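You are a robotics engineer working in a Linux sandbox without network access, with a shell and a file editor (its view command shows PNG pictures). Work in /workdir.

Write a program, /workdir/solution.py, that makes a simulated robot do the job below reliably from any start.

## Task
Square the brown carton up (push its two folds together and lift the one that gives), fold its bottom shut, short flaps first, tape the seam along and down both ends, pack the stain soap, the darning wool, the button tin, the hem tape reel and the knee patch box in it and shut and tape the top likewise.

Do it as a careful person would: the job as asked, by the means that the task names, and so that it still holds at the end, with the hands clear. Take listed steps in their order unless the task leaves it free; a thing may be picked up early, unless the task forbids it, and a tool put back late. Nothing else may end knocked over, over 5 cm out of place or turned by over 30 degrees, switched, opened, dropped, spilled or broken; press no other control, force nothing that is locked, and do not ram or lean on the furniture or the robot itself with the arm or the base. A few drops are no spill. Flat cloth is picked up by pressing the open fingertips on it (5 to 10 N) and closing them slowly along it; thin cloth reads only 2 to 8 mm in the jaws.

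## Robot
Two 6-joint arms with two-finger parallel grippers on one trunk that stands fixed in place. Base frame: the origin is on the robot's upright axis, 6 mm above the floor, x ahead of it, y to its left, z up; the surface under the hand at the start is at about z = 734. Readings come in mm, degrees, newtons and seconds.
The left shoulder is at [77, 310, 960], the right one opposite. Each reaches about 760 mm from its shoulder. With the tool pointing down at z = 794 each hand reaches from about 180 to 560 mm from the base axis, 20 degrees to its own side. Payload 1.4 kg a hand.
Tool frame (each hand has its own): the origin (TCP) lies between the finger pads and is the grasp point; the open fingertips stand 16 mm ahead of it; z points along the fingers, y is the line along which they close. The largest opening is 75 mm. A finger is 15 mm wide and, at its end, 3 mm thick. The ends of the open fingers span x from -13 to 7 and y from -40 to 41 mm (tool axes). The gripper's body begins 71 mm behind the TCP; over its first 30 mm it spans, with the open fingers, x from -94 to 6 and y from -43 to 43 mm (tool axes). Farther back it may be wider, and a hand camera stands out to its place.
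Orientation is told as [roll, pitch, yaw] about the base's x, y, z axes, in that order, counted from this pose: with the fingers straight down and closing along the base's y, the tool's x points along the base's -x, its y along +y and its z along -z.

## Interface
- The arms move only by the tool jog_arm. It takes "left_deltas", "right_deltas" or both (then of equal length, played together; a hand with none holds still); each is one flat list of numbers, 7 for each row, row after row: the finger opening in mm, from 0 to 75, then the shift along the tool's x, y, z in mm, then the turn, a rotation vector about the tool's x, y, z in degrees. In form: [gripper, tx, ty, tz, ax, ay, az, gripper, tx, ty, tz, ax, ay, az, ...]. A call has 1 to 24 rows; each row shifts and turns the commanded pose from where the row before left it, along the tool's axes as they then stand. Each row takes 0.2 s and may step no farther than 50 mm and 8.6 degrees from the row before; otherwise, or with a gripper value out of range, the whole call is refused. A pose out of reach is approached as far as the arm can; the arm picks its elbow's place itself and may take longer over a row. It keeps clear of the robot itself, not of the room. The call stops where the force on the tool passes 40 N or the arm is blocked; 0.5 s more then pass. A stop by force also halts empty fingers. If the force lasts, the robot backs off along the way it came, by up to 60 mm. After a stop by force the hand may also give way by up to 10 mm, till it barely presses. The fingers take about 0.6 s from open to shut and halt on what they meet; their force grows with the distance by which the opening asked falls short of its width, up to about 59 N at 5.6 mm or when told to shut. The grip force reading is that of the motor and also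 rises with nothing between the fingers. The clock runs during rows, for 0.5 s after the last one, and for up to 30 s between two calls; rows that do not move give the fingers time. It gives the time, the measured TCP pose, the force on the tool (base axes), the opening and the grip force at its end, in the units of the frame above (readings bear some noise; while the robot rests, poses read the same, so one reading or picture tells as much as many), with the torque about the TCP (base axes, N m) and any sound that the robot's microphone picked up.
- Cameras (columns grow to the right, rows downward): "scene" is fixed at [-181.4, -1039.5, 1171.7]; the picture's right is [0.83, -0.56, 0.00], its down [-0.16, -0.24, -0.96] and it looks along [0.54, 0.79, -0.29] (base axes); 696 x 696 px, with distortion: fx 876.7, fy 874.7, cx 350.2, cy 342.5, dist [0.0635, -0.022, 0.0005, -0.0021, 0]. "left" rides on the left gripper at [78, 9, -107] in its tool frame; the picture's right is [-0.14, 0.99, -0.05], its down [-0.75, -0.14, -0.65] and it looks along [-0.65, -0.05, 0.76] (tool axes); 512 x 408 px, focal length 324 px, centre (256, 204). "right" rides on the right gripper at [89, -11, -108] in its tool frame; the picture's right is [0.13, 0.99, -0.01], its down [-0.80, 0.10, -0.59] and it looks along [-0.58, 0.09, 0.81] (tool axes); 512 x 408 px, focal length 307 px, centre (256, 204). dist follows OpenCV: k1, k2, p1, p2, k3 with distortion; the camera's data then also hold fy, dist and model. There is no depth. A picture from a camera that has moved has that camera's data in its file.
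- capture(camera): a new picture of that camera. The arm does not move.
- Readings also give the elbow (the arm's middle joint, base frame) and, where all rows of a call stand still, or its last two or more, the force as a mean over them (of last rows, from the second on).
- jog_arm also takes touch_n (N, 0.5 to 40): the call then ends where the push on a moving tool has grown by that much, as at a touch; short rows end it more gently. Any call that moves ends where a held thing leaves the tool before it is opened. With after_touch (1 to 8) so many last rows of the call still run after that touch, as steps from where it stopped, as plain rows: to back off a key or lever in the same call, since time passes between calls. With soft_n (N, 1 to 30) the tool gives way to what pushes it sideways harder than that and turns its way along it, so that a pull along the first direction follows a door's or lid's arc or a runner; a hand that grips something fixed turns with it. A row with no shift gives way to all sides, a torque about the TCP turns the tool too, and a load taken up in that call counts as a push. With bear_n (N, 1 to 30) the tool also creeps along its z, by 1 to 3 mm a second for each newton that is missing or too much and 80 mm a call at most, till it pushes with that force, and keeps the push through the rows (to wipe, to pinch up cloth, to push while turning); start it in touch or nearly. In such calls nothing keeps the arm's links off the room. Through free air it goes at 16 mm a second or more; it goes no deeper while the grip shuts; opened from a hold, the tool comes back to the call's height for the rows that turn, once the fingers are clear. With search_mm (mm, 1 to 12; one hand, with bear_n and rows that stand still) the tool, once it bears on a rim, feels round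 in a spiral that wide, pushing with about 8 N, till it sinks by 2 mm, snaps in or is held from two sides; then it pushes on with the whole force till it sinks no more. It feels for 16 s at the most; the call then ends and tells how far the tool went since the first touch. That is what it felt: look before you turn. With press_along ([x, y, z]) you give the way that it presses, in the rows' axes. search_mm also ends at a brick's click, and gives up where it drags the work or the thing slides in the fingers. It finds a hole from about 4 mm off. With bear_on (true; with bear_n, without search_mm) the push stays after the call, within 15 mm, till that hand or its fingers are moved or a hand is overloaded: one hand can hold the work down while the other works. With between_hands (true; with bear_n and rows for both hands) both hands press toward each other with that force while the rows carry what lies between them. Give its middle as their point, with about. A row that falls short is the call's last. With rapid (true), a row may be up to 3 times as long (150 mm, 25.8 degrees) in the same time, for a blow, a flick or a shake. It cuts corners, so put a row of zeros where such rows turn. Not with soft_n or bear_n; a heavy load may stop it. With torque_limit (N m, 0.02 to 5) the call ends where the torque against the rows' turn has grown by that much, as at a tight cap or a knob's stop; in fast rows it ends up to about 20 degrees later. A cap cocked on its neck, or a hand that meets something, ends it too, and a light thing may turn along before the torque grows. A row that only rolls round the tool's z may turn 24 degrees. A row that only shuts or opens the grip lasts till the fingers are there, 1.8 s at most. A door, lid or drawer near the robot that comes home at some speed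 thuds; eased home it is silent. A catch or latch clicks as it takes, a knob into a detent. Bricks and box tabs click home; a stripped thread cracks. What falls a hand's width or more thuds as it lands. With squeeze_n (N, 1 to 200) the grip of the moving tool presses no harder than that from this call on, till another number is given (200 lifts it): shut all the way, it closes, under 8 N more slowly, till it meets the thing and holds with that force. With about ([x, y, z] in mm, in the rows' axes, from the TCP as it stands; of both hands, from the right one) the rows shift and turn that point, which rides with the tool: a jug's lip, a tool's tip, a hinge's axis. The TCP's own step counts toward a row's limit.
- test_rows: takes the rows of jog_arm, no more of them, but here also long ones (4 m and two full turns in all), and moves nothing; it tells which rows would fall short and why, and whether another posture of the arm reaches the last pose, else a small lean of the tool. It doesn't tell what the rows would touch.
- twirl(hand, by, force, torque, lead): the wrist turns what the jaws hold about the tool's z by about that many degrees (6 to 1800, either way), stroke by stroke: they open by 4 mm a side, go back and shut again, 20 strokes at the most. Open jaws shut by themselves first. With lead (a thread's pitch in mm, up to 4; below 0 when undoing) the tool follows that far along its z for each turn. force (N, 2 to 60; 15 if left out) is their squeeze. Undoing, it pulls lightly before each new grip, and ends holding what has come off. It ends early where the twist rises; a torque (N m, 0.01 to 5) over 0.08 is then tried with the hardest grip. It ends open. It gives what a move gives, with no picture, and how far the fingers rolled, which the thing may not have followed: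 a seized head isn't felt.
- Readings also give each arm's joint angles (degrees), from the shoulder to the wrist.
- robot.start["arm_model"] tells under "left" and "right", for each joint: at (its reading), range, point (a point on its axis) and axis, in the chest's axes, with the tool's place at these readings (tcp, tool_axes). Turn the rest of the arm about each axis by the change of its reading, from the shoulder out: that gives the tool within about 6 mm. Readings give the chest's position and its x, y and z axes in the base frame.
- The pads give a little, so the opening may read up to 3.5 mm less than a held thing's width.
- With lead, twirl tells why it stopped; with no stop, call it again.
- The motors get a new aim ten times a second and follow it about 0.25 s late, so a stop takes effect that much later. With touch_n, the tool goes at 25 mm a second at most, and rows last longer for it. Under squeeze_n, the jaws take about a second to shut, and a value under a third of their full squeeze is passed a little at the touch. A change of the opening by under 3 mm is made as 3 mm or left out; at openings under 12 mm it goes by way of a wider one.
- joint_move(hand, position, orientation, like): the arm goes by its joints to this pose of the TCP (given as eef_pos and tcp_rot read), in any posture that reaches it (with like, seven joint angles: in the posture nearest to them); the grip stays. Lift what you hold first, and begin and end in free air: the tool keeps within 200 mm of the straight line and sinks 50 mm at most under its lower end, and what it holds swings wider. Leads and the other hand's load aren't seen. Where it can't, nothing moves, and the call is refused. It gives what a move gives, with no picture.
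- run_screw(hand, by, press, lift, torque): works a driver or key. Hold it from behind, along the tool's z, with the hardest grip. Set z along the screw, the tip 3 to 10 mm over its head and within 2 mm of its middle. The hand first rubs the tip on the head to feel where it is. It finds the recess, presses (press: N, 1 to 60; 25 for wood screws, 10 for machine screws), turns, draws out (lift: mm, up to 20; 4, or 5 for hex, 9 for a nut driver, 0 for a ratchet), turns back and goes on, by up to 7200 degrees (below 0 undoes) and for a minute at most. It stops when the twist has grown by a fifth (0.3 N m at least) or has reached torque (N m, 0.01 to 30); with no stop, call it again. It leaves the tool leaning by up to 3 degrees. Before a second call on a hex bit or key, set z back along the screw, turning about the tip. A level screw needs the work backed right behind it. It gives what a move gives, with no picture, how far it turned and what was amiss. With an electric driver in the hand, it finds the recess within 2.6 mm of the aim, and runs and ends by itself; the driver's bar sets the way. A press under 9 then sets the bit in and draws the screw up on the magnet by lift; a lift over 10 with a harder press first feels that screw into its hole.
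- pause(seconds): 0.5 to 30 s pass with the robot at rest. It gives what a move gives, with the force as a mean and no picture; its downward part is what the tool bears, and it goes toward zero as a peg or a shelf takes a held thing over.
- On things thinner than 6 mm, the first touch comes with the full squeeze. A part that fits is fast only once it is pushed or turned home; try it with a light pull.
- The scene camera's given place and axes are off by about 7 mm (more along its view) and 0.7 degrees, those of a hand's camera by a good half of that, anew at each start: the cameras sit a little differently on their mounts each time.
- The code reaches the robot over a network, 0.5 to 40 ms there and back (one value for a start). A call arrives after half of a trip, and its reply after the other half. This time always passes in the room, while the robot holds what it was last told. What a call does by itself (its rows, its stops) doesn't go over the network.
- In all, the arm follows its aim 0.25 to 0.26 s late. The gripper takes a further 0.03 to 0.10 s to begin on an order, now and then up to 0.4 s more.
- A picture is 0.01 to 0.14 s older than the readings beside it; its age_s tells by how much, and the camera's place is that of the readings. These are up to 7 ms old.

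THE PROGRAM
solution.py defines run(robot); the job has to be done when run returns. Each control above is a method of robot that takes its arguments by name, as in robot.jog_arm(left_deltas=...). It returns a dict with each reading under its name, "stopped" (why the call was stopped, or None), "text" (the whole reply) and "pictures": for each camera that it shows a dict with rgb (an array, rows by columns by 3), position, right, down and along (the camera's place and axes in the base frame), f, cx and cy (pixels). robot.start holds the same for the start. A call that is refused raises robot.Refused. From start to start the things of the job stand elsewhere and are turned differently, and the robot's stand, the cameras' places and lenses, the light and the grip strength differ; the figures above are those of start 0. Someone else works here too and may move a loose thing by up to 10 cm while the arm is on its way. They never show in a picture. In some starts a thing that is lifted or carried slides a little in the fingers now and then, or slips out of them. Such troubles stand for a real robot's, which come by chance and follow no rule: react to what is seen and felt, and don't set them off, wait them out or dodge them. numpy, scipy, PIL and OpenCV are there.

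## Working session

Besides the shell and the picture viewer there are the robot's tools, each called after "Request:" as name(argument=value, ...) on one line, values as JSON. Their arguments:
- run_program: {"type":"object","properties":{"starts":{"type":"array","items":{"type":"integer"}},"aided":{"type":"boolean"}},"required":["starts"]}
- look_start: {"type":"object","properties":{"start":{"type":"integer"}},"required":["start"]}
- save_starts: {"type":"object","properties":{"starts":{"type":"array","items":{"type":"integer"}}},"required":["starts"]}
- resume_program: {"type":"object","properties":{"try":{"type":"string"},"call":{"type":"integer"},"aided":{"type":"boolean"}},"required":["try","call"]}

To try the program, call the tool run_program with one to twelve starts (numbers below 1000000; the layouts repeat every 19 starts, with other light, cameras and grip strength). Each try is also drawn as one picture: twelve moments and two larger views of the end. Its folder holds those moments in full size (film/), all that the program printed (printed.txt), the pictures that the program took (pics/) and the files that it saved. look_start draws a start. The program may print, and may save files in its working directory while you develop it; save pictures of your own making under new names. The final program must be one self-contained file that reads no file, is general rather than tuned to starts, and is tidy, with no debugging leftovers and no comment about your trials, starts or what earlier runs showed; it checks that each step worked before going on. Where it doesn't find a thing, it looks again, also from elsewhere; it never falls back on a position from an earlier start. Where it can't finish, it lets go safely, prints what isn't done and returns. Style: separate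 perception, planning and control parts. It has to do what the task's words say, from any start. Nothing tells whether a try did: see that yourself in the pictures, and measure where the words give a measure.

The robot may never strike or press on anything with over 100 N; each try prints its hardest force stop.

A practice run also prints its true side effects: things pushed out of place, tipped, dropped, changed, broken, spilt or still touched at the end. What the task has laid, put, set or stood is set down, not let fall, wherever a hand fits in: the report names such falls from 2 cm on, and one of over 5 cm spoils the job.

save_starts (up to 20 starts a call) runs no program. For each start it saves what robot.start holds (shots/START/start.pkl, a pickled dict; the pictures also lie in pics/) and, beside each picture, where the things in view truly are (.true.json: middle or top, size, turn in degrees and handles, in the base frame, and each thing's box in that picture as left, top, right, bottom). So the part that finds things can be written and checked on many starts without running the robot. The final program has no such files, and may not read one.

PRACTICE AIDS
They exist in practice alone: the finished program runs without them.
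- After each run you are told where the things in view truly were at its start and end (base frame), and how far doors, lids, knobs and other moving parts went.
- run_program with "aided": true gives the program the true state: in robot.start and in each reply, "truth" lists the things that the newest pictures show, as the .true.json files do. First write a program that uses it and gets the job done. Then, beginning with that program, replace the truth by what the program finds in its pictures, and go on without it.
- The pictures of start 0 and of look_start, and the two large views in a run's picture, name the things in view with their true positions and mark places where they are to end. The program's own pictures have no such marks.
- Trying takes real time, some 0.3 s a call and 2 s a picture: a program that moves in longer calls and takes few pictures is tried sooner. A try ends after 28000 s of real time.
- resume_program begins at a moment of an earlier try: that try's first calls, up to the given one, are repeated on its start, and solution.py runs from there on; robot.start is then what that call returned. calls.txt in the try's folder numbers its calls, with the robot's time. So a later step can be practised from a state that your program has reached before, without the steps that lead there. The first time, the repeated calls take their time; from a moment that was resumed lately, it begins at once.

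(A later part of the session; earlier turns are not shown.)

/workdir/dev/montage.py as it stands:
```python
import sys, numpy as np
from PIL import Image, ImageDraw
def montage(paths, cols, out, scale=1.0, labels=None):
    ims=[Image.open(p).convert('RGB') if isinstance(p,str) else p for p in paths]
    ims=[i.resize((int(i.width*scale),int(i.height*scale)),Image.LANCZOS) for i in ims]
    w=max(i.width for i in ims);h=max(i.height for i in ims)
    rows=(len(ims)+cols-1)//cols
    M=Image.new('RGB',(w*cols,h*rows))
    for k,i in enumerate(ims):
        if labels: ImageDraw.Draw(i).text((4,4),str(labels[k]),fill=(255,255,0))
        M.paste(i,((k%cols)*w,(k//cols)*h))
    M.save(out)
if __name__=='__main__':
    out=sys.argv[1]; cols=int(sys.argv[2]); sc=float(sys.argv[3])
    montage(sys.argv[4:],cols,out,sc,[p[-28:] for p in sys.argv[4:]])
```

```bash
cd /workdir && ls && ls src dev && wc -l src/*
```

```text
dev
log.txt
old
pics
runs
shots
solution.py
src
start0
view
dev:
__pycache__
build
cal7.npy
dryall
ed.py
ends.py
farlook.py
fh.py
fh2.py
fh3.py
g
g1.py
g2.py
g3.py
guns.py
h1.py
k1.py
k2.py
k3.py
k4.py
lab.py
last
leans.py
leans2.py
leans3.py
legs.py
montage.py
ov.py
p1.py
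p2.py
p3.py
p4.py
p5.py
p6.py
p7.py
p8.py
p9.py
packed.py
packsim.py
peek.py
peek2.py
pics.py
pk.py
pp.py
py
rips.py
seg
side.py
side2.py
sides.py
skews.py
sol.py
st.py
states
sum
t1.py
tapes.py
tl
to1.py
unused.py
use
w.py
walls.py
x1.py
x2.py
x3.py
x4.py
x5.py
x6.py
x7.py
y1.py
y2.py
z1.py
z2.py
z3.py
z4.py

src:
00_head.py
10_arm.py
20_things.py
30_cameras.py
35_fitting.py
40_finding.py
50_paths.py
55_plans.py
70_control.py
75_bench.py
80_carton.py
82_things.py
90_job.py
   177 src/00_head.py
   103 src/10_arm.py
   204 src/20_things.py
   158 src/30_cameras.py
   190 src/35_fitting.py
   154 src/40_finding.py
    73 src/50_paths.py
   614 src/55_plans.py
   217 src/70_control.py
   186 src/75_bench.py
   234 src/80_carton.py
   262 src/82_things.py
    98 src/90_job.py
  2670 total
```

```bash
cd /workdir && cat src/82_things* 
```

```text
# ============================================================== control: taking and laying down

def steadying(arm):
    """The level push that makes up for what the tool lacks of its aim."""
    return at_most(arm.spring(arm.miss * (1 - Z)), 2) * (1 - Z)


def take(bench, thing, pick):
    """Centre the open fingers over a thing by the hand's own camera, bring them down round it, grip and lift."""
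    arm, closing = bench.arms[pick.hand], axis(pick.way[0], 'y') * (1 - Z)
    bench.go(arm.hand, pick.way[-1], pick.opening)
    off = place(bench.glance(thing, arm.hand).pose @ pick.grip) - place(thing.pose @ pick.grip)
    way = shift(.8 * closing * (closing @ off)) @ pick.way
    bench.move(arm.hand, way[-2:0:-1], pace=8, rest=1)
    bench.move(arm.hand, push=steadying(arm), rows=2)
    bench.move(arm.hand, way[0], pace=6, rest=1)
    bench.move(arm.hand, push=at_most(arm.push + arm.spring(arm.miss), 3), rows=2)
    if arm.miss[2] < -9 or norm(arm.miss[:2]) > 10:
        raise Trouble(f'the fingers did not get round the {thing.name}')
    bench.move(arm.hand, opening=0, push=0 * Z, rows=4, rest=4, squeeze_n=thing.squeeze)
    if abs(arm.gap - thing.width) > 7:
        bench.move(arm.hand, opening=pick.opening, rows=3)
        raise Trouble(f'the fingers missed the {thing.name}')
    arm.held = thing.moved(shift(place(inv(arm.pose) @ arm.aim) * (1 - Y)) @ inv(pick.grip))
    for share in (.5, 1):
        arm.weight = share * thing.weight
        bench.move(arm.hand, between(*way[:2], share / 4), rows=2)
    bench.move(arm.hand, way[1:])


def lay_down(bench, arm, way, opening):
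    """Follow the way backward till the held thing bears on what lies under it, let go and come out again."""
    bench.go(arm.hand, way[-1])
    bench.move(arm.hand, way[-2:0:-1], pace=8)
    steady = steadying(arm)
    bench.move(arm.hand, way[0], push=steady, pace=5)
    arm.weight = 0
    bench.move(arm.hand, push=steady - 3.5 * Z, rows=3, rest=1)
    if arm.miss[2] < -18:
        arm.weight = arm.held.weight
        bench.move(arm.hand, way[1:], push=0 * Z)
        raise Trouble(f'the {arm.held.name} met something on its way down')
    bench.scene.things[arm.held.name] = arm.held.moved(level(arm.load.pose))
    bench.move(arm.hand, shift(-arm.miss * Z) @ way[0], push=steady, rows=2)
    arm.held = None
    bench.move(arm.hand, opening=opening, rows=1, rest=4)
    bench.move(arm.hand, way[1:], push=0 * Z, pace=8)


def put_back(bench, arm):
    """Lay what a hand holds where it was taken from."""
    for _ in range(3):
        if arm.held:
            try:
                bench.check_grip(arm)
                lay_down(bench, arm, plan_putting_back(bench.scene, arm.hand, arm.held), wide_opening(arm.held))
            except Trouble as trouble:
                print(f'Setback: {trouble}.')
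                bench.back_off([arm.hand])


def empty_the_hands(bench):
    for arm in bench.arms.values():
        put_back(bench, arm)
        if arm.held:
            raise Trouble(f'the {arm.held.name} could not be laid down')


# ============================================================== control: taping

class Strip:
    """One strip of tape, as the gun's roller lays it."""

    def __init__(self, bench):
        self.bench, self.arm, self.lid = bench, bench.right, bench.scene.carton.lid
        self.skew = plan_skew(bench.scene, inv(self.arm.held.pose))[0]
        self.bias = np.zeros(3)     # makes up for what drags the roller off its way
        self.laid_to = np.zeros(3)  # where the roller was when the tape was last heard to unwind
        self.arm.point = apply(self.arm.held.pose, ROLLER)

    @property
    def running(self):
        """Whether the tape was heard to unwind since it last parted; it parts and takes anew across older tape."""
        return self.bench.heard.rfind('rip') > self.bench.heard.rfind('snap')

    @property
    def roller(self):
        return apply(inv(self.lid), self.arm.tip)

    def roll_along(self, *course):
        arm, axes = self.arm, self.lid[:3, :3]
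        for roll in course:
            outward = axes @ (Z if roll.up > 5 else X * np.sign(roll.along))
            drawing = 0 if roll.draw is None else 2.3 * axes @ vec(cos(roll.draw), 0, sin(roll.draw))
            rips = self.bench.heard.count('rip')
            self.bench.move('right', hand_at(self.lid, roll, self.skew, arm.held),
                            push=drawing - roll.press * outward + self.bias, pace=5, rows=2)
            if self.bench.heard.count('rip') > rips:
                self.laid_to = self.roller
            beyond = outward * (arm.miss @ outward) * (roll.press > 0)
            self.bias = at_most(.85 * self.bias + .6 * arm.spring(arm.miss - beyond), 3)
            if roll.press > 6:      # the roller feels where the carton truly is
                self.lid = shift(-at_most(.7 * beyond, 3)) @ self.lid


def hold_the_long_flaps(bench):
    carton = bench.scene.carton
    tool, opening = plan_straddle(bench.scene)
    angles = np.linspace(min(carton.upper[1], carton.upper[3]), 90, 6)
    shut = carton.folded(range(4), 90)
    bench.approach(shut, left=(tool(angles[0], 25), min(opening(angles[0]) + 15, 75)))
    bench.move('left', tool(angles[0]), pace=6)
    if norm(bench.left.miss) > 22:
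        raise Trouble('the fingers did not get onto the long flaps')
    bench.move('left', tool(angles[1:]), opening(angles[1:]), fading(-Z, 3, 6, 9, 12, 14), pace=4, rows=3)
    bench.move('left', push=-19 * Z, rows=3)
    if bench.left.miss[2] < -30:
        raise Trouble('the long flaps do not lie flat')
    bench.scene.adopt(shut)


def tape_the_far_end(bench):
    """Roll up the far end, harder each time, till the tape takes; gives the strip."""
    for harder in (0, 2, 4):
        strip = Strip(bench)
        strip.roll_along(*ONTO_FAR_END)
        bench.move('left', push=-19 * Z - (2 + harder) * axis(strip.lid, 'x'), rows=2)
        bench.heard = ''
        for roll in UP_FAR_END:
            if roll.up < -25 or strip.running:
                strip.roll_along(roll._replace(press=roll.press + harder))
        bench.move('left', push=-19 * Z, rows=2)
        if strip.running:
            return strip
        strip.roll_along(READY)
        bench.check_grip(bench.right)
    raise Trouble('the tape does not take on the far end')


def tape_the_lid(bench, strip):
    """Round the corner and along the seam; the left hand steps aside once the roller holds the flaps."""
    lid, bench.heard = bench.scene.carton.lid, ''
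    strip.roll_along(*ROUND_CORNER)
    if bench.right.miss[2] > 14:        # the roller has slipped off the corner, so the carton stands nearer
        strip.lid, strip.bias = strip.lid @ shift(15, 0, 3), 0 * Z
        strip.roll_along(*ROUND_CORNER)
    strip.roll_along(*ONTO_LID)
    if not strip.running:
        raise Trouble('the tape parted too soon')
    bench.move('left', push=0 * Z, rows=3)
    bench.move('left', shift(15 * (Z + axis(lid, 'x') - axis(lid, 'y'))) @ bench.left.aim, rows=3)
    bench.move('left', shift(18 * Z + np.outer((45, 0), axis(lid, 'x'))) @ beside_seam(lid), 0)
    bench.move('left', beside_seam(lid), pace=5)
    bench.move('left', push=-19 * Z, rows=4)
    for roll in ALONG_SEAM:     # pressed beyond the lid's end, the roller would plunge
        strip.roll_along(roll if strip.roller[0] < 99 else roll._replace(press=0))


def tape_the_near_end(bench, strip):
    """Round the corner, down the end, and tilt the gun till its blade cuts."""
    strip.roll_along(*ONTO_NEAR_END)
    whole = 'snap' not in bench.heard
    bench.move('left', push=-19 * Z + 2 * axis(strip.lid, 'x'), rows=2)
    strip.roll_along(*DOWN_NEAR_END)
    for roll in CUTTING:
        strip.roll_along(roll)
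        if not strip.running:
            break
    strip.roll_along(roll._replace(along=142, press=0, draw=None), *AWAY)
    if not whole or strip.laid_to[2] > -34 or strip.running:
        raise Trouble('the tape was not heard to run down the near end and to part there')


def take_the_gun(bench):
    """Take it where it lies; it is to go back to its first place, unless someone has moved it from there."""
    scene, gun = bench.scene, bench.scene.things[GUN]
    if scene.gun_at_rest is None or apart(gun, scene.gun_at_rest) > 45:
        scene.gun_at_rest = gun
    way = plan_way_up(scene, 'right', gun, gun.pose @ GUN_GRIP)
    take(bench, gun, Pick('right', way, GUN_GRIP, wide_opening(gun)))
    scene.things[GUN] = scene.gun_at_rest


def bring_the_gun(bench):
    """Carry the gun to the far end; if it slips or slides far in the fingers, lay it back and take it anew."""
    scene, right = bench.scene, bench.right
    for tried in range(4):
        try:
            bench.locate(GUN)
            bench.pursue(take_the_gun)
            bench.go('right', hand_at(scene.carton.lid, READY, plan_skew(scene)[0], right.held))
            if (bench.check_grip(right) or tried) and sits_well(right.held):
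                return
            print('Setback: the gun does not sit well in the fingers.')
        except Trouble as trouble:
            print(f'Setback: {trouble}.')
            bench.back_off(['right'])
        put_back(bench, right)
        if right.held or not bench.left.push.any():
            break
    raise Trouble('the gun was not brought to the carton')


def tape_the_seam(bench):
    """Hold the flaps down, take the gun, tape, and lay the gun back at its place."""
    scene = bench.scene
    hold_the_long_flaps(bench)
    try:
        bring_the_gun(bench)
        strip = tape_the_far_end(bench)
        tape_the_lid(bench, strip)
        tape_the_near_end(bench, strip)
    finally:
        scene.doubts = [scene.carton, scene.carton.folded(LONG, SPRUNG_BACK)]
        bench.back_off()
        put_back(bench, bench.right)


# ============================================================== control: packing

def fetch(bench, thing):
    """Take a thing with the right hand; where that would be a strain, have the left one pass it on instead."""
    scene, tilt = bench.scene, stowing_tilt(thing)
    pick = plan_pick(scene, 'right', thing, tilt)
    if pick and (not pick.strained or thing.name in scene.offered):
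        take(bench, thing, pick)
    else:
        scene.offered.add(thing.name)
        pick, way = plan_handing_on(scene, thing, tilt)
        take(bench, thing, pick)
        lay_down(bench, bench.left, way, wide_opening(thing))


def stow(bench):
    """Lay what the right hand holds at its place in the carton."""
    scene, right, name = bench.scene, bench.right, bench.right.held.name
    bench.go('right', plan_stowing(scene, right.held)[-1])
    bench.check_grip(right)
    scene.carton = set_down(bench.glance(scene.carton, 'right', within=18), scene.floor)
    lay_down(bench, right, plan_stowing(scene, right.held), right.held.width + 8)
    with suppress(Trouble):     # the walls may hide it, but it was felt to rest at its place
        bench.locate(name)


def pack(bench, name):
    """Bring one of the goods a step nearer to its place in the carton."""
    if bench.left.held:
        put_back(bench, bench.left)
    elif bench.right.held:
        stow(bench)
    elif not bench.scene.packed(bench.locate(name)):
        fetch(bench, bench.scene.things[name])


def take_stock(bench):
    """Find the carton anew, and the goods that lie outside it."""
    bench.watch()
    held = [arm.held.name for arm in bench.arms.values() if arm.held]
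    for name in GOODS:
        if name not in held and not bench.scene.holds(bench.scene.things[name]):
            with suppress(Trouble):
                bench.locate(name)
```

```bash
cd /workdir && cat src/75_bench.py src/90_job.py src/70_control.py
```

```text
# ============================================================== control: getting about and looking

VANTAGES = ({'left': (115, 40, 500), 'right': (-135, 48, 420)}, {'left': (140, 55, 420), 'right': (-175, 55, 420)},
            {'left': (90, 35, 420), 'right': (-100, 45, 420)})


class Moved(Trouble):
    """A thing is no longer where a move was planned for."""


class Bench(Motion):
    """Moves the arms round what is known of the scene, and looks to keep that knowledge fresh."""

    def __init__(self, robot):
        super().__init__(robot)
        self.left, self.right = self.arms.values()
        self.scene = None
        self.at_work = ()
        self.wary = True

    @property
    def carried(self):
        return [block for arm in self.arms.values() if arm.held for block in arm.load.blocks()]

    def space(self, hand, opening=None):
        arm = self.arms[hand]
        if self.scene is None:
            return replace(unseen_space(hand), other=self.other_arm(hand))
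        blocks = self.scene.blocks(arm.held and arm.held.name) + self.scene.carton.blocks()
        return Space(hand, arm.balls(arm.gap if opening is None else opening), self.scene.floor, blocks,
                     self.other_arm(hand))

    def make_room(self, hand, poses, margin):
        """Park the other arm if it is idle and in the way of these poses."""
        other = self.arms[OTHER[hand]]
        space, q = replace(self.space(hand), floor=0, blocks=[]), inverse(hand, poses)
        in_the_way = np.any(space.clearance(q) < np.minimum(replace(space, other=None).clearance(q), margin))
        if in_the_way and other.hand not in self.at_work and not other.push.any():
            self.park(other.hand)

    def move(self, hand, poses=None, opening=None, push=None, **timing):
        if poses is not None:
            self.make_room(hand, poses, 18)
        self.play({hand: Move(poses, opening, push)}, **timing)

    def go(self, hand, goal, opening=None):
        self.make_room(hand, goal, 25)
        self.travel(self.space(hand, opening), goal, opening)

    def park(self, hand):
        self.travel(self.space(hand), forward(hand, PARKED[hand]))

    def back_off(self, hands=HANDS):
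        """Stop pushing, let go of the carton and draw the hands out of whatever they are in."""
        self.at_work = HANDS
        for hand in hands:
            arm = self.arms[hand]
            arm.point, pressing = TIP, arm.push[2] < -12
            if arm.emptied:
                self.scene.things[arm.held.name] = self.scene.resting(arm.load)
                arm.held, arm.weight = None, 0
            if norm(arm.miss) > 12:
                arm.restart_aim()
            with suppress(Trouble):
                if arm.pinching or arm.push.any():
                    self.move(hand, opening=30 if arm.pinching else None, push=0 * Z, rows=4)
                arm.pinching = False
                if self.space(hand).clearance(arm.joints) < 10:
                    direction = Z if arm.held or pressing else unit(.3 * Z - axis(arm.aim, 'z'))
                    self.move(hand, way_out(self.space(hand), arm.aim, direction, (20, 20, 20))[1:], pace=14)
        self.at_work = ()

    def survey(self):
        """Look at the table from many postures, to calibrate the arms and to find everything."""
        views = []
        for seed in range(3):
            for hand, arm in self.arms.items():
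                self.park(OTHER[hand])
                for pose in survey_postures(self.space(hand), arm.mount, arm.joints, 14, seed):
                    self.go(hand, pose, 75)
                    views.append(self.view(hand))
            errors = calibrate(views)
            self.scene = errors and find_scene([view.corrected(errors[view.hand]) for view in views])
            if self.scene:
                for hand, arm in self.arms.items():
                    arm.correct(errors[hand])
                return
        raise Trouble('the things of the job were not found')

    def face(self, hand, target, azimuth, elevation, distance):
        """Turn a hand's camera on the target; a hand that is well placed for it stays where it is."""
        arm = self.arms[hand]
        space = replace(self.space(hand, 75), other=None)
        pose = plan_look(space, arm.mount, target, azimuth, elevation, distance, arm.aim)
        if pose is not arm.aim:
            self.go(hand, pose, None if arm.held else 75)

    def watch(self):
        """Come clear of the carton and find it anew with both cameras."""
        guesses = self.scene.doubts or [self.scene.carton]
        target, views = place(guesses[0].pose), []
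        self.back_off()
        for vantage in VANTAGES:
            for hand in reversed(HANDS):
                self.face(hand, target, *vantage[hand])
            views += [self.view(hand) for hand in HANDS]
            found = find_carton(views, self.scene, guesses, self.carried)
            if found:
                self.scene.adopt(found)
                return found
        raise Trouble('the carton was not found')

    def locate(self, name):
        """Find a thing anew; a camera goes from place to place till it shows it."""
        thing, views = self.scene.things[name], []
        steeper, reach = (22, 32) if self.scene.holds(thing) else (0, 125)
        hand = 'left' if thing.pose[1, 3] > -100 else 'right'
        bearing = atan2(*(SHOULDER[hand] - place(thing.pose))[1::-1])
        for turned, elevation, distance in ((0, 65, 300), (40, 55, 380), (-40, 55, 380)):
            self.face(hand, place(thing.pose), bearing + turned, elevation + steeper, distance)
            views.append(self.view(hand))
            found = find_thing(views, self.scene, thing, reach)
            if found:
                self.scene.things[name] = found
                return found
        raise Trouble(f'the {name} was not found')

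    def glance(self, body, *hands, within=NOTICED):
        """See that a body is still there; a glance that a full look has just proved wrong is not heeded again."""
        wary, self.wary = self.wary, True
        seen = still_there([self.view(hand) for hand in hands], self.scene, body, self.carried) if wary else body
        if not seen or apart(seen, body) > within:
            self.wary = apart(body, self.watch() if body.name == CARTON else self.locate(body.name)) > NOTICED
            raise Moved(f'the {body.name} may have moved')
        return seen

    def check_grip(self, arm):
        """See how what a hand holds sits in its fingers; tells whether it was seen."""
        seen = find_held([self.view(arm.hand)], arm.load)
        if seen:
            arm.held = seen.moved(inv(arm.pose) @ seen.pose)
        return seen is not None

    def approach(self, expected, **goals):
        """Bring hands to poses and openings beside the carton, and see that it is still there."""
        for hand, (pose, opening) in goals.items():
            self.go(hand, pose, opening)
            self.at_work += (hand,)
        self.glance(self.scene.carton, *HANDS)
        self.scene.doubts = [expected, self.scene.carton]

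    def pinch(self, hand):
        self.arms[hand].pinching = True
        self.move(hand, opening=0, rows=4, rest=2, squeeze_n=200)
        if not 1 < self.arms[hand].gap < 12:
            raise Trouble('the fingers missed the flap')

    def unpinch(self, hand, opening):
        self.move(hand, opening=opening, rows=2, rest=1)
        self.arms[hand].pinching = False

    def pursue(self, act, *details):
        """Begin a move anew as long as what it is aimed at turns out to have moved."""
        for _ in range(4):
            with suppress(Moved):
                return act(self, *details)
        raise Trouble('things keep moving')

    def attempt(self, act, *details):
        """Try a move on the carton and look at what came of it; tells whether the move ran to its end."""
        ended = False
        try:
            self.pursue(act, *details)
            ended = True
        except Trouble as trouble:
            print(f'Setback: {trouble}.')
        self.watch()
        return ended

    def until(self, done, act, *details, tries=3):
        """Repeat a move till the carton is seen to be as wanted."""
        for _ in range(tries):
            if not done(self.scene.carton):
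                self.attempt(act, *details)
        if not done(self.scene.carton):
            raise Trouble(f"could not {act.__name__.replace('_', ' ')}")
# ============================================================== the job

def square_up(bench):
    bench.until(lambda carton: carton.corner > 77, open_the_carton, tries=7)
    bench.until(lambda carton: carton.pose[2, 2] > .9, stand_the_carton_up)


def bring_to(bench, x, y, yaw):
    def there(carton):
        return norm(place(carton.pose)[:2] - (x, y)) < 22 and abs(wrap(heading(carton.pose) - yaw, 180)) < 8

    if not there(bench.scene.carton):
        empty_the_hands(bench)
        bench.until(there, slide_the_carton, x, y, yaw)


def line_up_for_taping(bench):
    """Slide the carton to where the gun gets along its seam; after each try, a little more skew will do."""
    for least in (4, 4, 2, 0, -3, -5, -7):
        if plan_skew(bench.scene)[1] > least:
            return
        bench.attempt(slide_the_carton, *plan_taping_place(bench.scene))
    raise Trouble('the carton does not stand where it can be taped')


def fold_shut(bench):
    scene = bench.scene
    for _ in range(3):
        for k in SHORT:
            bring_to(bench, *scene.sideways)
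            bench.until(lambda carton, k=k: carton.upper[k] > 60, fold_a_short_flap, k)
        for k in reversed(SHORT):
            bring_to(bench, *scene.sideways)
            bench.attempt(crease_a_short_flap, k)
            bench.until(lambda carton, k=k: carton.upper[k] > 80, crease_a_short_flap, k)
        line_up_for_taping(bench)
        for k in LONG:
            bench.until(lambda carton, k=k: carton.upper[k] > 17, break_a_long_crease, k)
        bench.attempt(fold_the_long_flaps)
        if min(scene.carton.upper) > 35:
            return
    raise Trouble('the long flaps do not fold')


def tape(bench):
    for _ in range(3):
        drawn = bench.attempt(tape_the_seam)
        empty_the_hands(bench)
        if drawn and bench.scene.carton.taped:
            return
    raise Trouble('the tape does not hold')


def turn_over(bench):
    scene = bench.scene
    bench.until(lambda carton: carton.pose[2, 2] < -.9, turn_the_carton_over)
    scene.carton = scene.carton.other_end()


def pack_all(bench):
    scene = bench.scene
    bring_to(bench, *scene.sideways)
    for name in GOODS:
        for content_with in 6 * [scene.packed] + 8 * [scene.holds]:
            try:
                bench.pursue(pack, name)
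            except Trouble as trouble:
                print(f'Setback: {trouble}.')
                take_stock(bench)
                bring_to(bench, *scene.sideways)
            if content_with(scene.things[name]) and not (bench.left.held or bench.right.held):
                break
        else:
            raise Trouble(f'the {name} is not in the carton')
    bench.watch()


STEPS = (('find the things', Bench.survey), ('square the carton up', square_up),
         ('fold the bottom shut', fold_shut), ('tape the bottom', tape), ('turn the carton over', turn_over),
         ('pack the goods', pack_all), ('fold the top shut', fold_shut), ('tape the top', tape))


def run(robot):
    bench = Bench(robot)
    for k, (_, step) in enumerate(STEPS):
        try:
            step(bench)
        except Trouble as trouble:
            print(f"Not done: {', '.join(what for what, _ in STEPS[k:])} ({trouble}).")
            bench.back_off()
            with suppress(Trouble):
                empty_the_hands(bench)
            break
    else:
        print('The carton is packed and sealed.')
    for hand in HANDS:
        with suppress(Trouble):
            bench.park(hand)
# ============================================================== control: arms

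def told_pose(picture):
    return frame(picture['position'], picture['along'], picture['right'])


class Arm:
    """One soft arm: its calibration, where it is meant to be and what was last commanded."""

    def __init__(self, hand, reading):
        self.hand = hand
        SHOULDER[hand], ZERO[hand] = MOUNTED[hand], np.zeros(6)
        self.sag = np.zeros(6)          # lag of the joints that is left over in free air
        self.opening = 75.0
        self.push = np.zeros(3)         # force that the tool is to exert at its working point
        self.point = TIP
        self.held = None                # the thing that it carries, in the tool frame
        self.weight = 0.0
        self.pinching = False
        self.note(reading)
        self.restart(self.read_pose)
        self.told_mount = self.mount = inv(self.read_pose) @ told_pose(reading['pictures'][hand])

    def note(self, reading):
        side = 1 if self.hand == 'right' else -1
        q = reading[f'{self.hand}_joint angles']
        self.read = vec(side * q[0], q[1], q[3] - 90, q[4], side * (90 - q[5]), side * q[6])
        roll, pitch, yaw = reading[f'{self.hand}_tcp_rot']
        self.read_pose = (shift(reading[f'{self.hand}_eef_pos']) @ turn('z', yaw) @ turn('y', pitch)
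                          @ turn('x', roll) @ turn('y', 180))
        self.gap = reading[f'{self.hand}_opening']
        self.told = dict(position=place(self.read_pose).tolist(), orientation=[roll, pitch, yaw], like=list(q))

    @property
    def lag(self):
        return told_joints(self.hand, self.command) - self.read

    @property
    def joints(self):
        return true_joints(self.hand, self.read, self.lag)

    @property
    def pose(self):
        return forward(self.hand, self.joints)

    @property
    def force(self):
        """Force exerted at the working point, from the joints' lag."""
        poses = chain(self.hand, self.read)
        doubt = FRICTION + DRAG * np.abs(gravity(poses))
        per_newton = levers(poses, apply(poses[6], self.point)) / (STIFFNESS * doubt)[:, None]
        return np.linalg.lstsq(per_newton, (self.lag - self.slack - self.sag) / doubt, rcond=None)[0]

    @property
    def emptied(self):
        """Whether the fingers have shut where the held thing was."""
        return self.held is not None and self.gap < self.held.width - 8

    @property
    def load(self):
        """The held thing in the base frame."""
        return self.held.moved(self.pose @ self.held.pose)

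    @property
    def tip(self):
        return apply(self.pose, self.point)

    @property
    def miss(self):
        """What the working point lacks of its aim."""
        return apply(self.aim, self.point) - self.tip

    def spring(self, way):
        """The force that moves the working point this way against the arm's softness."""
        lever = levers(chain(self.hand, self.joints), self.tip)
        return np.linalg.solve(lever.T @ (lever * np.radians(1000) / STIFFNESS[:, None]), way)

    def balls(self, opening):
        own = hand_balls(self.hand, opening)
        return own if self.held is None else np.r_[own, self.held.balls()]

    def correct(self, errors):
        q = inverse(self.hand, self.aim)
        SHOULDER[self.hand], ZERO[self.hand] = MOUNTED[self.hand] + shoulder_error(errors), errors[:6]
        self.aim, self.mount = forward(self.hand, q), remount(self.mount, errors)

    def learn_sag(self):
        if self.held is None and not self.push.any():
            self.sag = self.sag + .1 * np.clip(self.lag - self.slack - self.sag, -.5, .5)

    def row(self, aim, opening, push):
        """The row that brings the tool to aim, leading it by friction, load and the wanted push."""
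        q = inverse(self.hand, aim)
        poses = chain(self.hand, q)
        torque = levers(poses, apply(aim, self.point)) @ push
        if self.held is not None:
            torque += levers(poses, place(aim @ self.held.pose)) @ Z * self.weight
        friction = FRICTION + DRAG * np.abs(gravity(poses) - torque)
        self.slack = np.clip(self.slack + 3 * (q - inverse(self.hand, self.aim)), -friction, friction)
        lead = self.slack + self.sag + torque / STIFFNESS
        motors = 2 * q - true_joints(self.hand, q, lead) + lead
        command = told_tool(self.hand, np.clip(motors, LOWEST + .5, HIGHEST - .5))
        step = inv(self.command) @ command
        step = between(np.eye(4), step, 1 / max(1, norm(place(step)) / 49, norm(rotvec_of(step)) / 8.4))
        self.aim, self.opening, self.push, self.command = aim, opening, push, self.command @ step
        return [float(x) for x in (opening, *place(step), *rotvec_of(step))]

    def restart_aim(self):
        """Take the place where the tool is for its aim."""
        self.aim, self.push = self.pose, at_most(self.force, 10)

    def restart(self, command):
        self.command, self.slack, self.push = command, np.zeros(6), np.zeros(3)
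        self.aim = self.pose


Move = namedtuple('Move', 'poses opening push', defaults=(None, None, None))


class Motion:
    """Plays tool paths on the robot."""

    def __init__(self, robot):
        self.robot = robot
        self.arms = {hand: Arm(hand, robot.start) for hand in HANDS}
        self.heard = ''
        for hand in HANDS:
            self.restart(hand)

    def restart(self, hand):
        """Rows count from a command that cannot be read, so set it to the pose in which the arm stands."""
        arm = self.arms[hand]
        command = arm.read_pose
        with suppress(self.robot.Refused):
            self.note(self.robot.joint_move(hand=hand, **arm.told))
        arm.restart(command)

    def note(self, reply):
        self.heard += reply['text'].partition('heard')[2]
        for arm in self.arms.values():
            arm.note(reply)

    def wait(self, seconds):
        self.note(self.robot.pause(seconds=seconds))

    def play(self, moves, pace=10, rows=1, rest=0, **options):
        """Lead each hand through its Move's poses, pace mm a row, in at least so many rows a stretch."""
        tracks = {}
        stretches = max(1 if m.poses is None else len(np.reshape(m.poses, (-1, 4, 4))) for m in moves.values())
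        for hand, move in moves.items():
            arm = self.arms[hand]
            now = (arm.aim, arm.opening, arm.push)
            goals = [old if new is None else new for old, new in zip(now, move)]
            tracks[hand] = [np.concatenate([[old], np.broadcast_to(new, (stretches, *np.shape(old)))])
                            for old, new in zip(now, goals)]
        steps = []
        for k in range(stretches):
            changes = [inv(poses[k]) @ poses[k + 1] for poses, _, _ in tracks.values()]
            count = int(np.ceil(max(rows, *(max(norm(place(c)) / pace, norm(rotvec_of(c)) / min(pace / 3, 5.5))
                                            for c in changes))))
            for s in np.arange(1, count + 1) / count:
                steps.append({hand: (between(poses[k], poses[k + 1], s), (1 - s) * gaps[k] + s * gaps[k + 1],
                                     (1 - s) * pushes[k] + s * pushes[k + 1])
                              for hand, (poses, gaps, pushes) in tracks.items()})
        for hand in moves:
            if joint_room(inverse(hand, np.array([step[hand][0] for step in steps]))).min() < -2:
                raise Trouble(f'the {hand} arm cannot reach')
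        steps += steps[-1:] * rest
        for first in range(0, len(steps), 24):
            self.send({hand: [x for step in steps[first:first + 24] for x in self.arms[hand].row(*step[hand])]
                       for hand in moves}, options)

    def send(self, rows, options):
        try:
            reply = self.robot.jog_arm(**options, **{f'{hand}_deltas': rows[hand] for hand in rows})
            self.note(reply)
        except self.robot.Refused as refusal:
            reply = dict(stopped=refusal, text='')
        short = [self.arms[hand] for hand in rows if 'out of reach' in reply['text']]
        if reply['stopped'] or any(norm(arm.miss) > 22 for arm in short):
            for hand in HANDS:
                self.restart(hand)
            raise Trouble(f"a move was cut short ({reply['stopped'] or 'out of reach'})")
        for arm in short:
            wanted = arm.aim, arm.push
            self.restart(arm.hand)
            arm.aim, arm.push = wanted
        if any(arm.emptied for arm in self.arms.values()):
            raise Trouble('a thing slipped out of the fingers')

    def other_arm(self, hand):
        other = self.arms[OTHER[hand]]
        return arm_balls(other.hand, other.joints, other.balls(other.gap))

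    def view(self, hand):
        arm = self.arms[hand]
        picture = self.robot.capture(camera=hand)['pictures'][hand]
        q = true_joints(hand, told_joints(hand, told_pose(picture) @ inv(arm.told_mount)), arm.lag)
        return View(hand, np.uint8(picture['rgb']), picture['f'], vec(picture['cx'], picture['cy']) - .5,
                    q, arm.mount, arm.gap, forward(hand, q) @ arm.mount, self.other_arm(hand))

    def travel(self, space, goal, opening=None):
        """Go through free air to a tool pose; the fingers spread only once they are well on their way."""
        hand, arm = space.hand, self.arms[space.hand]
        pace = 20 if arm.held else 32
        corners = free_path(space, inverse(hand, arm.aim), inverse(hand, goal))
        way = []
        for a, b in zip(corners, corners[1:]):
            fine = forward(hand, np.linspace(a, b, 11))
            changes = inv(fine[:-1]) @ fine[1:]
            count = int(10.5 * max(norm(place(changes)).max(), 6 * norm(rotvec_of(changes)).max()) / pace) + 4
            speed = np.minimum(np.minimum(np.arange(count), np.arange(count)[::-1]) + 1, 4)
            way += [a + s * (b - a) for s in np.cumsum(speed) / speed.sum()]
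        if opening is not None:
            opening = np.minimum(opening, np.interp(np.linspace(0, 1, len(way)), (.4, .8), (arm.opening, 75)))
        self.play({hand: Move(forward(hand, np.array(way)), opening)}, pace=40, rest=1)
        arm.learn_sag()
```

```bash
cd /workdir && ls runs | tail -15; for s in 206 209 212; do echo == $s; cat runs/109_start$s/printed.txt | head -40; ls runs/109_start$s runs/109_start$s/pics | head -8; ls runs/109_start$s/pics | wc -l; wc -l runs/109_start$s/calls.txt; done; cat dev/use; cat dev/pp.py
```

```text
104_start201
105_start197
106_start199
107_start201
108_start203
109_start204
109_start205
109_start206
109_start207
109_start208
109_start209
109_start210
109_start211
109_start212
109_start213
== 206
Setback: the tape was not heard to run down the near end and to part there.
Setback: the tape was not heard to run down the near end and to part there.
Setback: the tape was not heard to run down the near end and to part there.
Not done: tape the bottom, turn the carton over, pack the goods, fold the top shut, tape the top (the tape does not hold).
runs/109_start206:
calls.txt
film
film.png
pics
printed.txt
solution.py

206
571 runs/109_start206/calls.txt
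== 209
Setback: a move was cut short (stopped in row 14 (right hand): the held thing left the tool; the commanded pose is now the measured one).
Setback: the darning wool met something on its way down.
Setback: the darning wool met something on its way down.
Setback: the fingers did not get round the hem tape reel.
Setback: the hem tape reel met something on its way down.
Setback: the hem tape reel met something on its way down.
Setback: the hem tape reel met something on its way down.
Setback: the hem tape reel met something on its way down.
Setback: the hem tape reel met something on its way down.
Setback: the hem tape reel met something on its way down.
Setback: the hem tape reel met something on its way down.
Setback: the hem tape reel met something on its way down.
Setback: the hem tape reel met something on its way down.
Not done: pack the goods, fold the top shut, tape the top (the hem tape reel is not in the carton).
runs/109_start209:
calls.txt
film
film.png
pics
printed.txt
solution.py

382
876 runs/109_start209/calls.txt
== 212
Setback: a move was cut short (stopped in row 4 (right hand): the force on the tool passed its limit at 40 N (the readings are from after the stop); the commanded pose is now the measured one).
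Setback: the gun was not brought to the carton.
Setback: the tape gun was not found.
Setback: the tape gun was not found.
Setback: the tape gun was not found.
Setback: the tape gun was not found.
Setback: the gun was not brought to the carton.
Setback: the tape gun was not found.
Setback: the tape gun was not found.
Setback: the tape gun was not found.
Setback: the tape gun was not found.
Setback: the gun was not brought to the carton.
Not done: tape the bottom, turn the carton over, pack the goods, fold the top shut, tape the top (the tape does not hold).
runs/109_start212:
calls.txt
film
film.png
pics
printed.txt
solution.py

234
427 runs/109_start212/calls.txt
#!/bin/bash
# dev/use "until='3step', real='all'"   (resume state is found by the hands' places)
printf "import sys; sys.path.insert(0,'/workdir/dev')\nimport lab\ndef run(robot): lab.run(robot,%s)\n" "$1" > /workdir/solution.py
"""pp.py RUN_startN cols width first last : montage of the program's pictures"""
import sys,glob,os
sys.path.insert(0,'/workdir/dev')
from montage import *
d,c,w,a,b=sys.argv[1],*map(int,sys.argv[2:6])
fs=sorted(glob.glob('/workdir/runs/'+d+'/pics/*.png'),key=lambda f:int(os.path.basename(f).split('_')[0]))
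fs=[f for f in fs if a<=int(os.path.basename(f).split('_')[0])<=b]
ims=[Image.open(f).rotate(180).resize((w,w*408//512),Image.LANCZOS) for f in fs]
montage(ims,c,'/workdir/view/a.png',1,[os.path.basename(f) for f in fs])
```

```bash
cd /workdir && grep -n -i "stop" runs/109_start212/calls.txt | head; sed -n 325,375p runs/109_start212/calls.txt | cut -c1-200
```

```text
325 702.2 s capture
326 702.2 s capture
327 708.4 s jog_arm
328 709.3 s jog_arm
329 713.7 s jog_arm
330 715.3 s jog_arm
331 718.9 s jog_arm
332 720.0 s jog_arm
333 723.2 s jog_arm
334 723.2 s capture
335 726.6 s jog_arm
336 726.6 s capture
337 732.5 s jog_arm
338 732.5 s capture
339 739.0 s jog_arm
340 740.3 s jog_arm
341 740.4 s capture
342 743.7 s jog_arm
343 743.8 s capture
344 749.6 s jog_arm
345 749.6 s capture
346 756.1 s jog_arm
347 757.4 s jog_arm
348 757.5 s capture
349 760.8 s jog_arm
350 760.9 s capture
351 766.8 s jog_arm
352 766.9 s capture
353 773.4 s jog_arm
354 774.8 s jog_arm
355 774.8 s capture
356 778.1 s jog_arm
357 778.1 s capture
358 784.0 s jog_arm
359 784.0 s capture
360 786.3 s jog_arm
361 788.2 s jog_arm
362 793.8 s jog_arm
363 795.1 s jog_arm
364 799.9 s jog_arm
365 804.6 s jog_arm
366 804.6 s capture
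367 804.6 s capture
368 811.0 s jog_arm
369 812.0 s jog_arm
370 816.3 s jog_arm
371 816.4 s capture
372 816.4 s capture
373 822.0 s jog_arm
374 823.4 s jog_arm
375 828.8 s jog_arm
```

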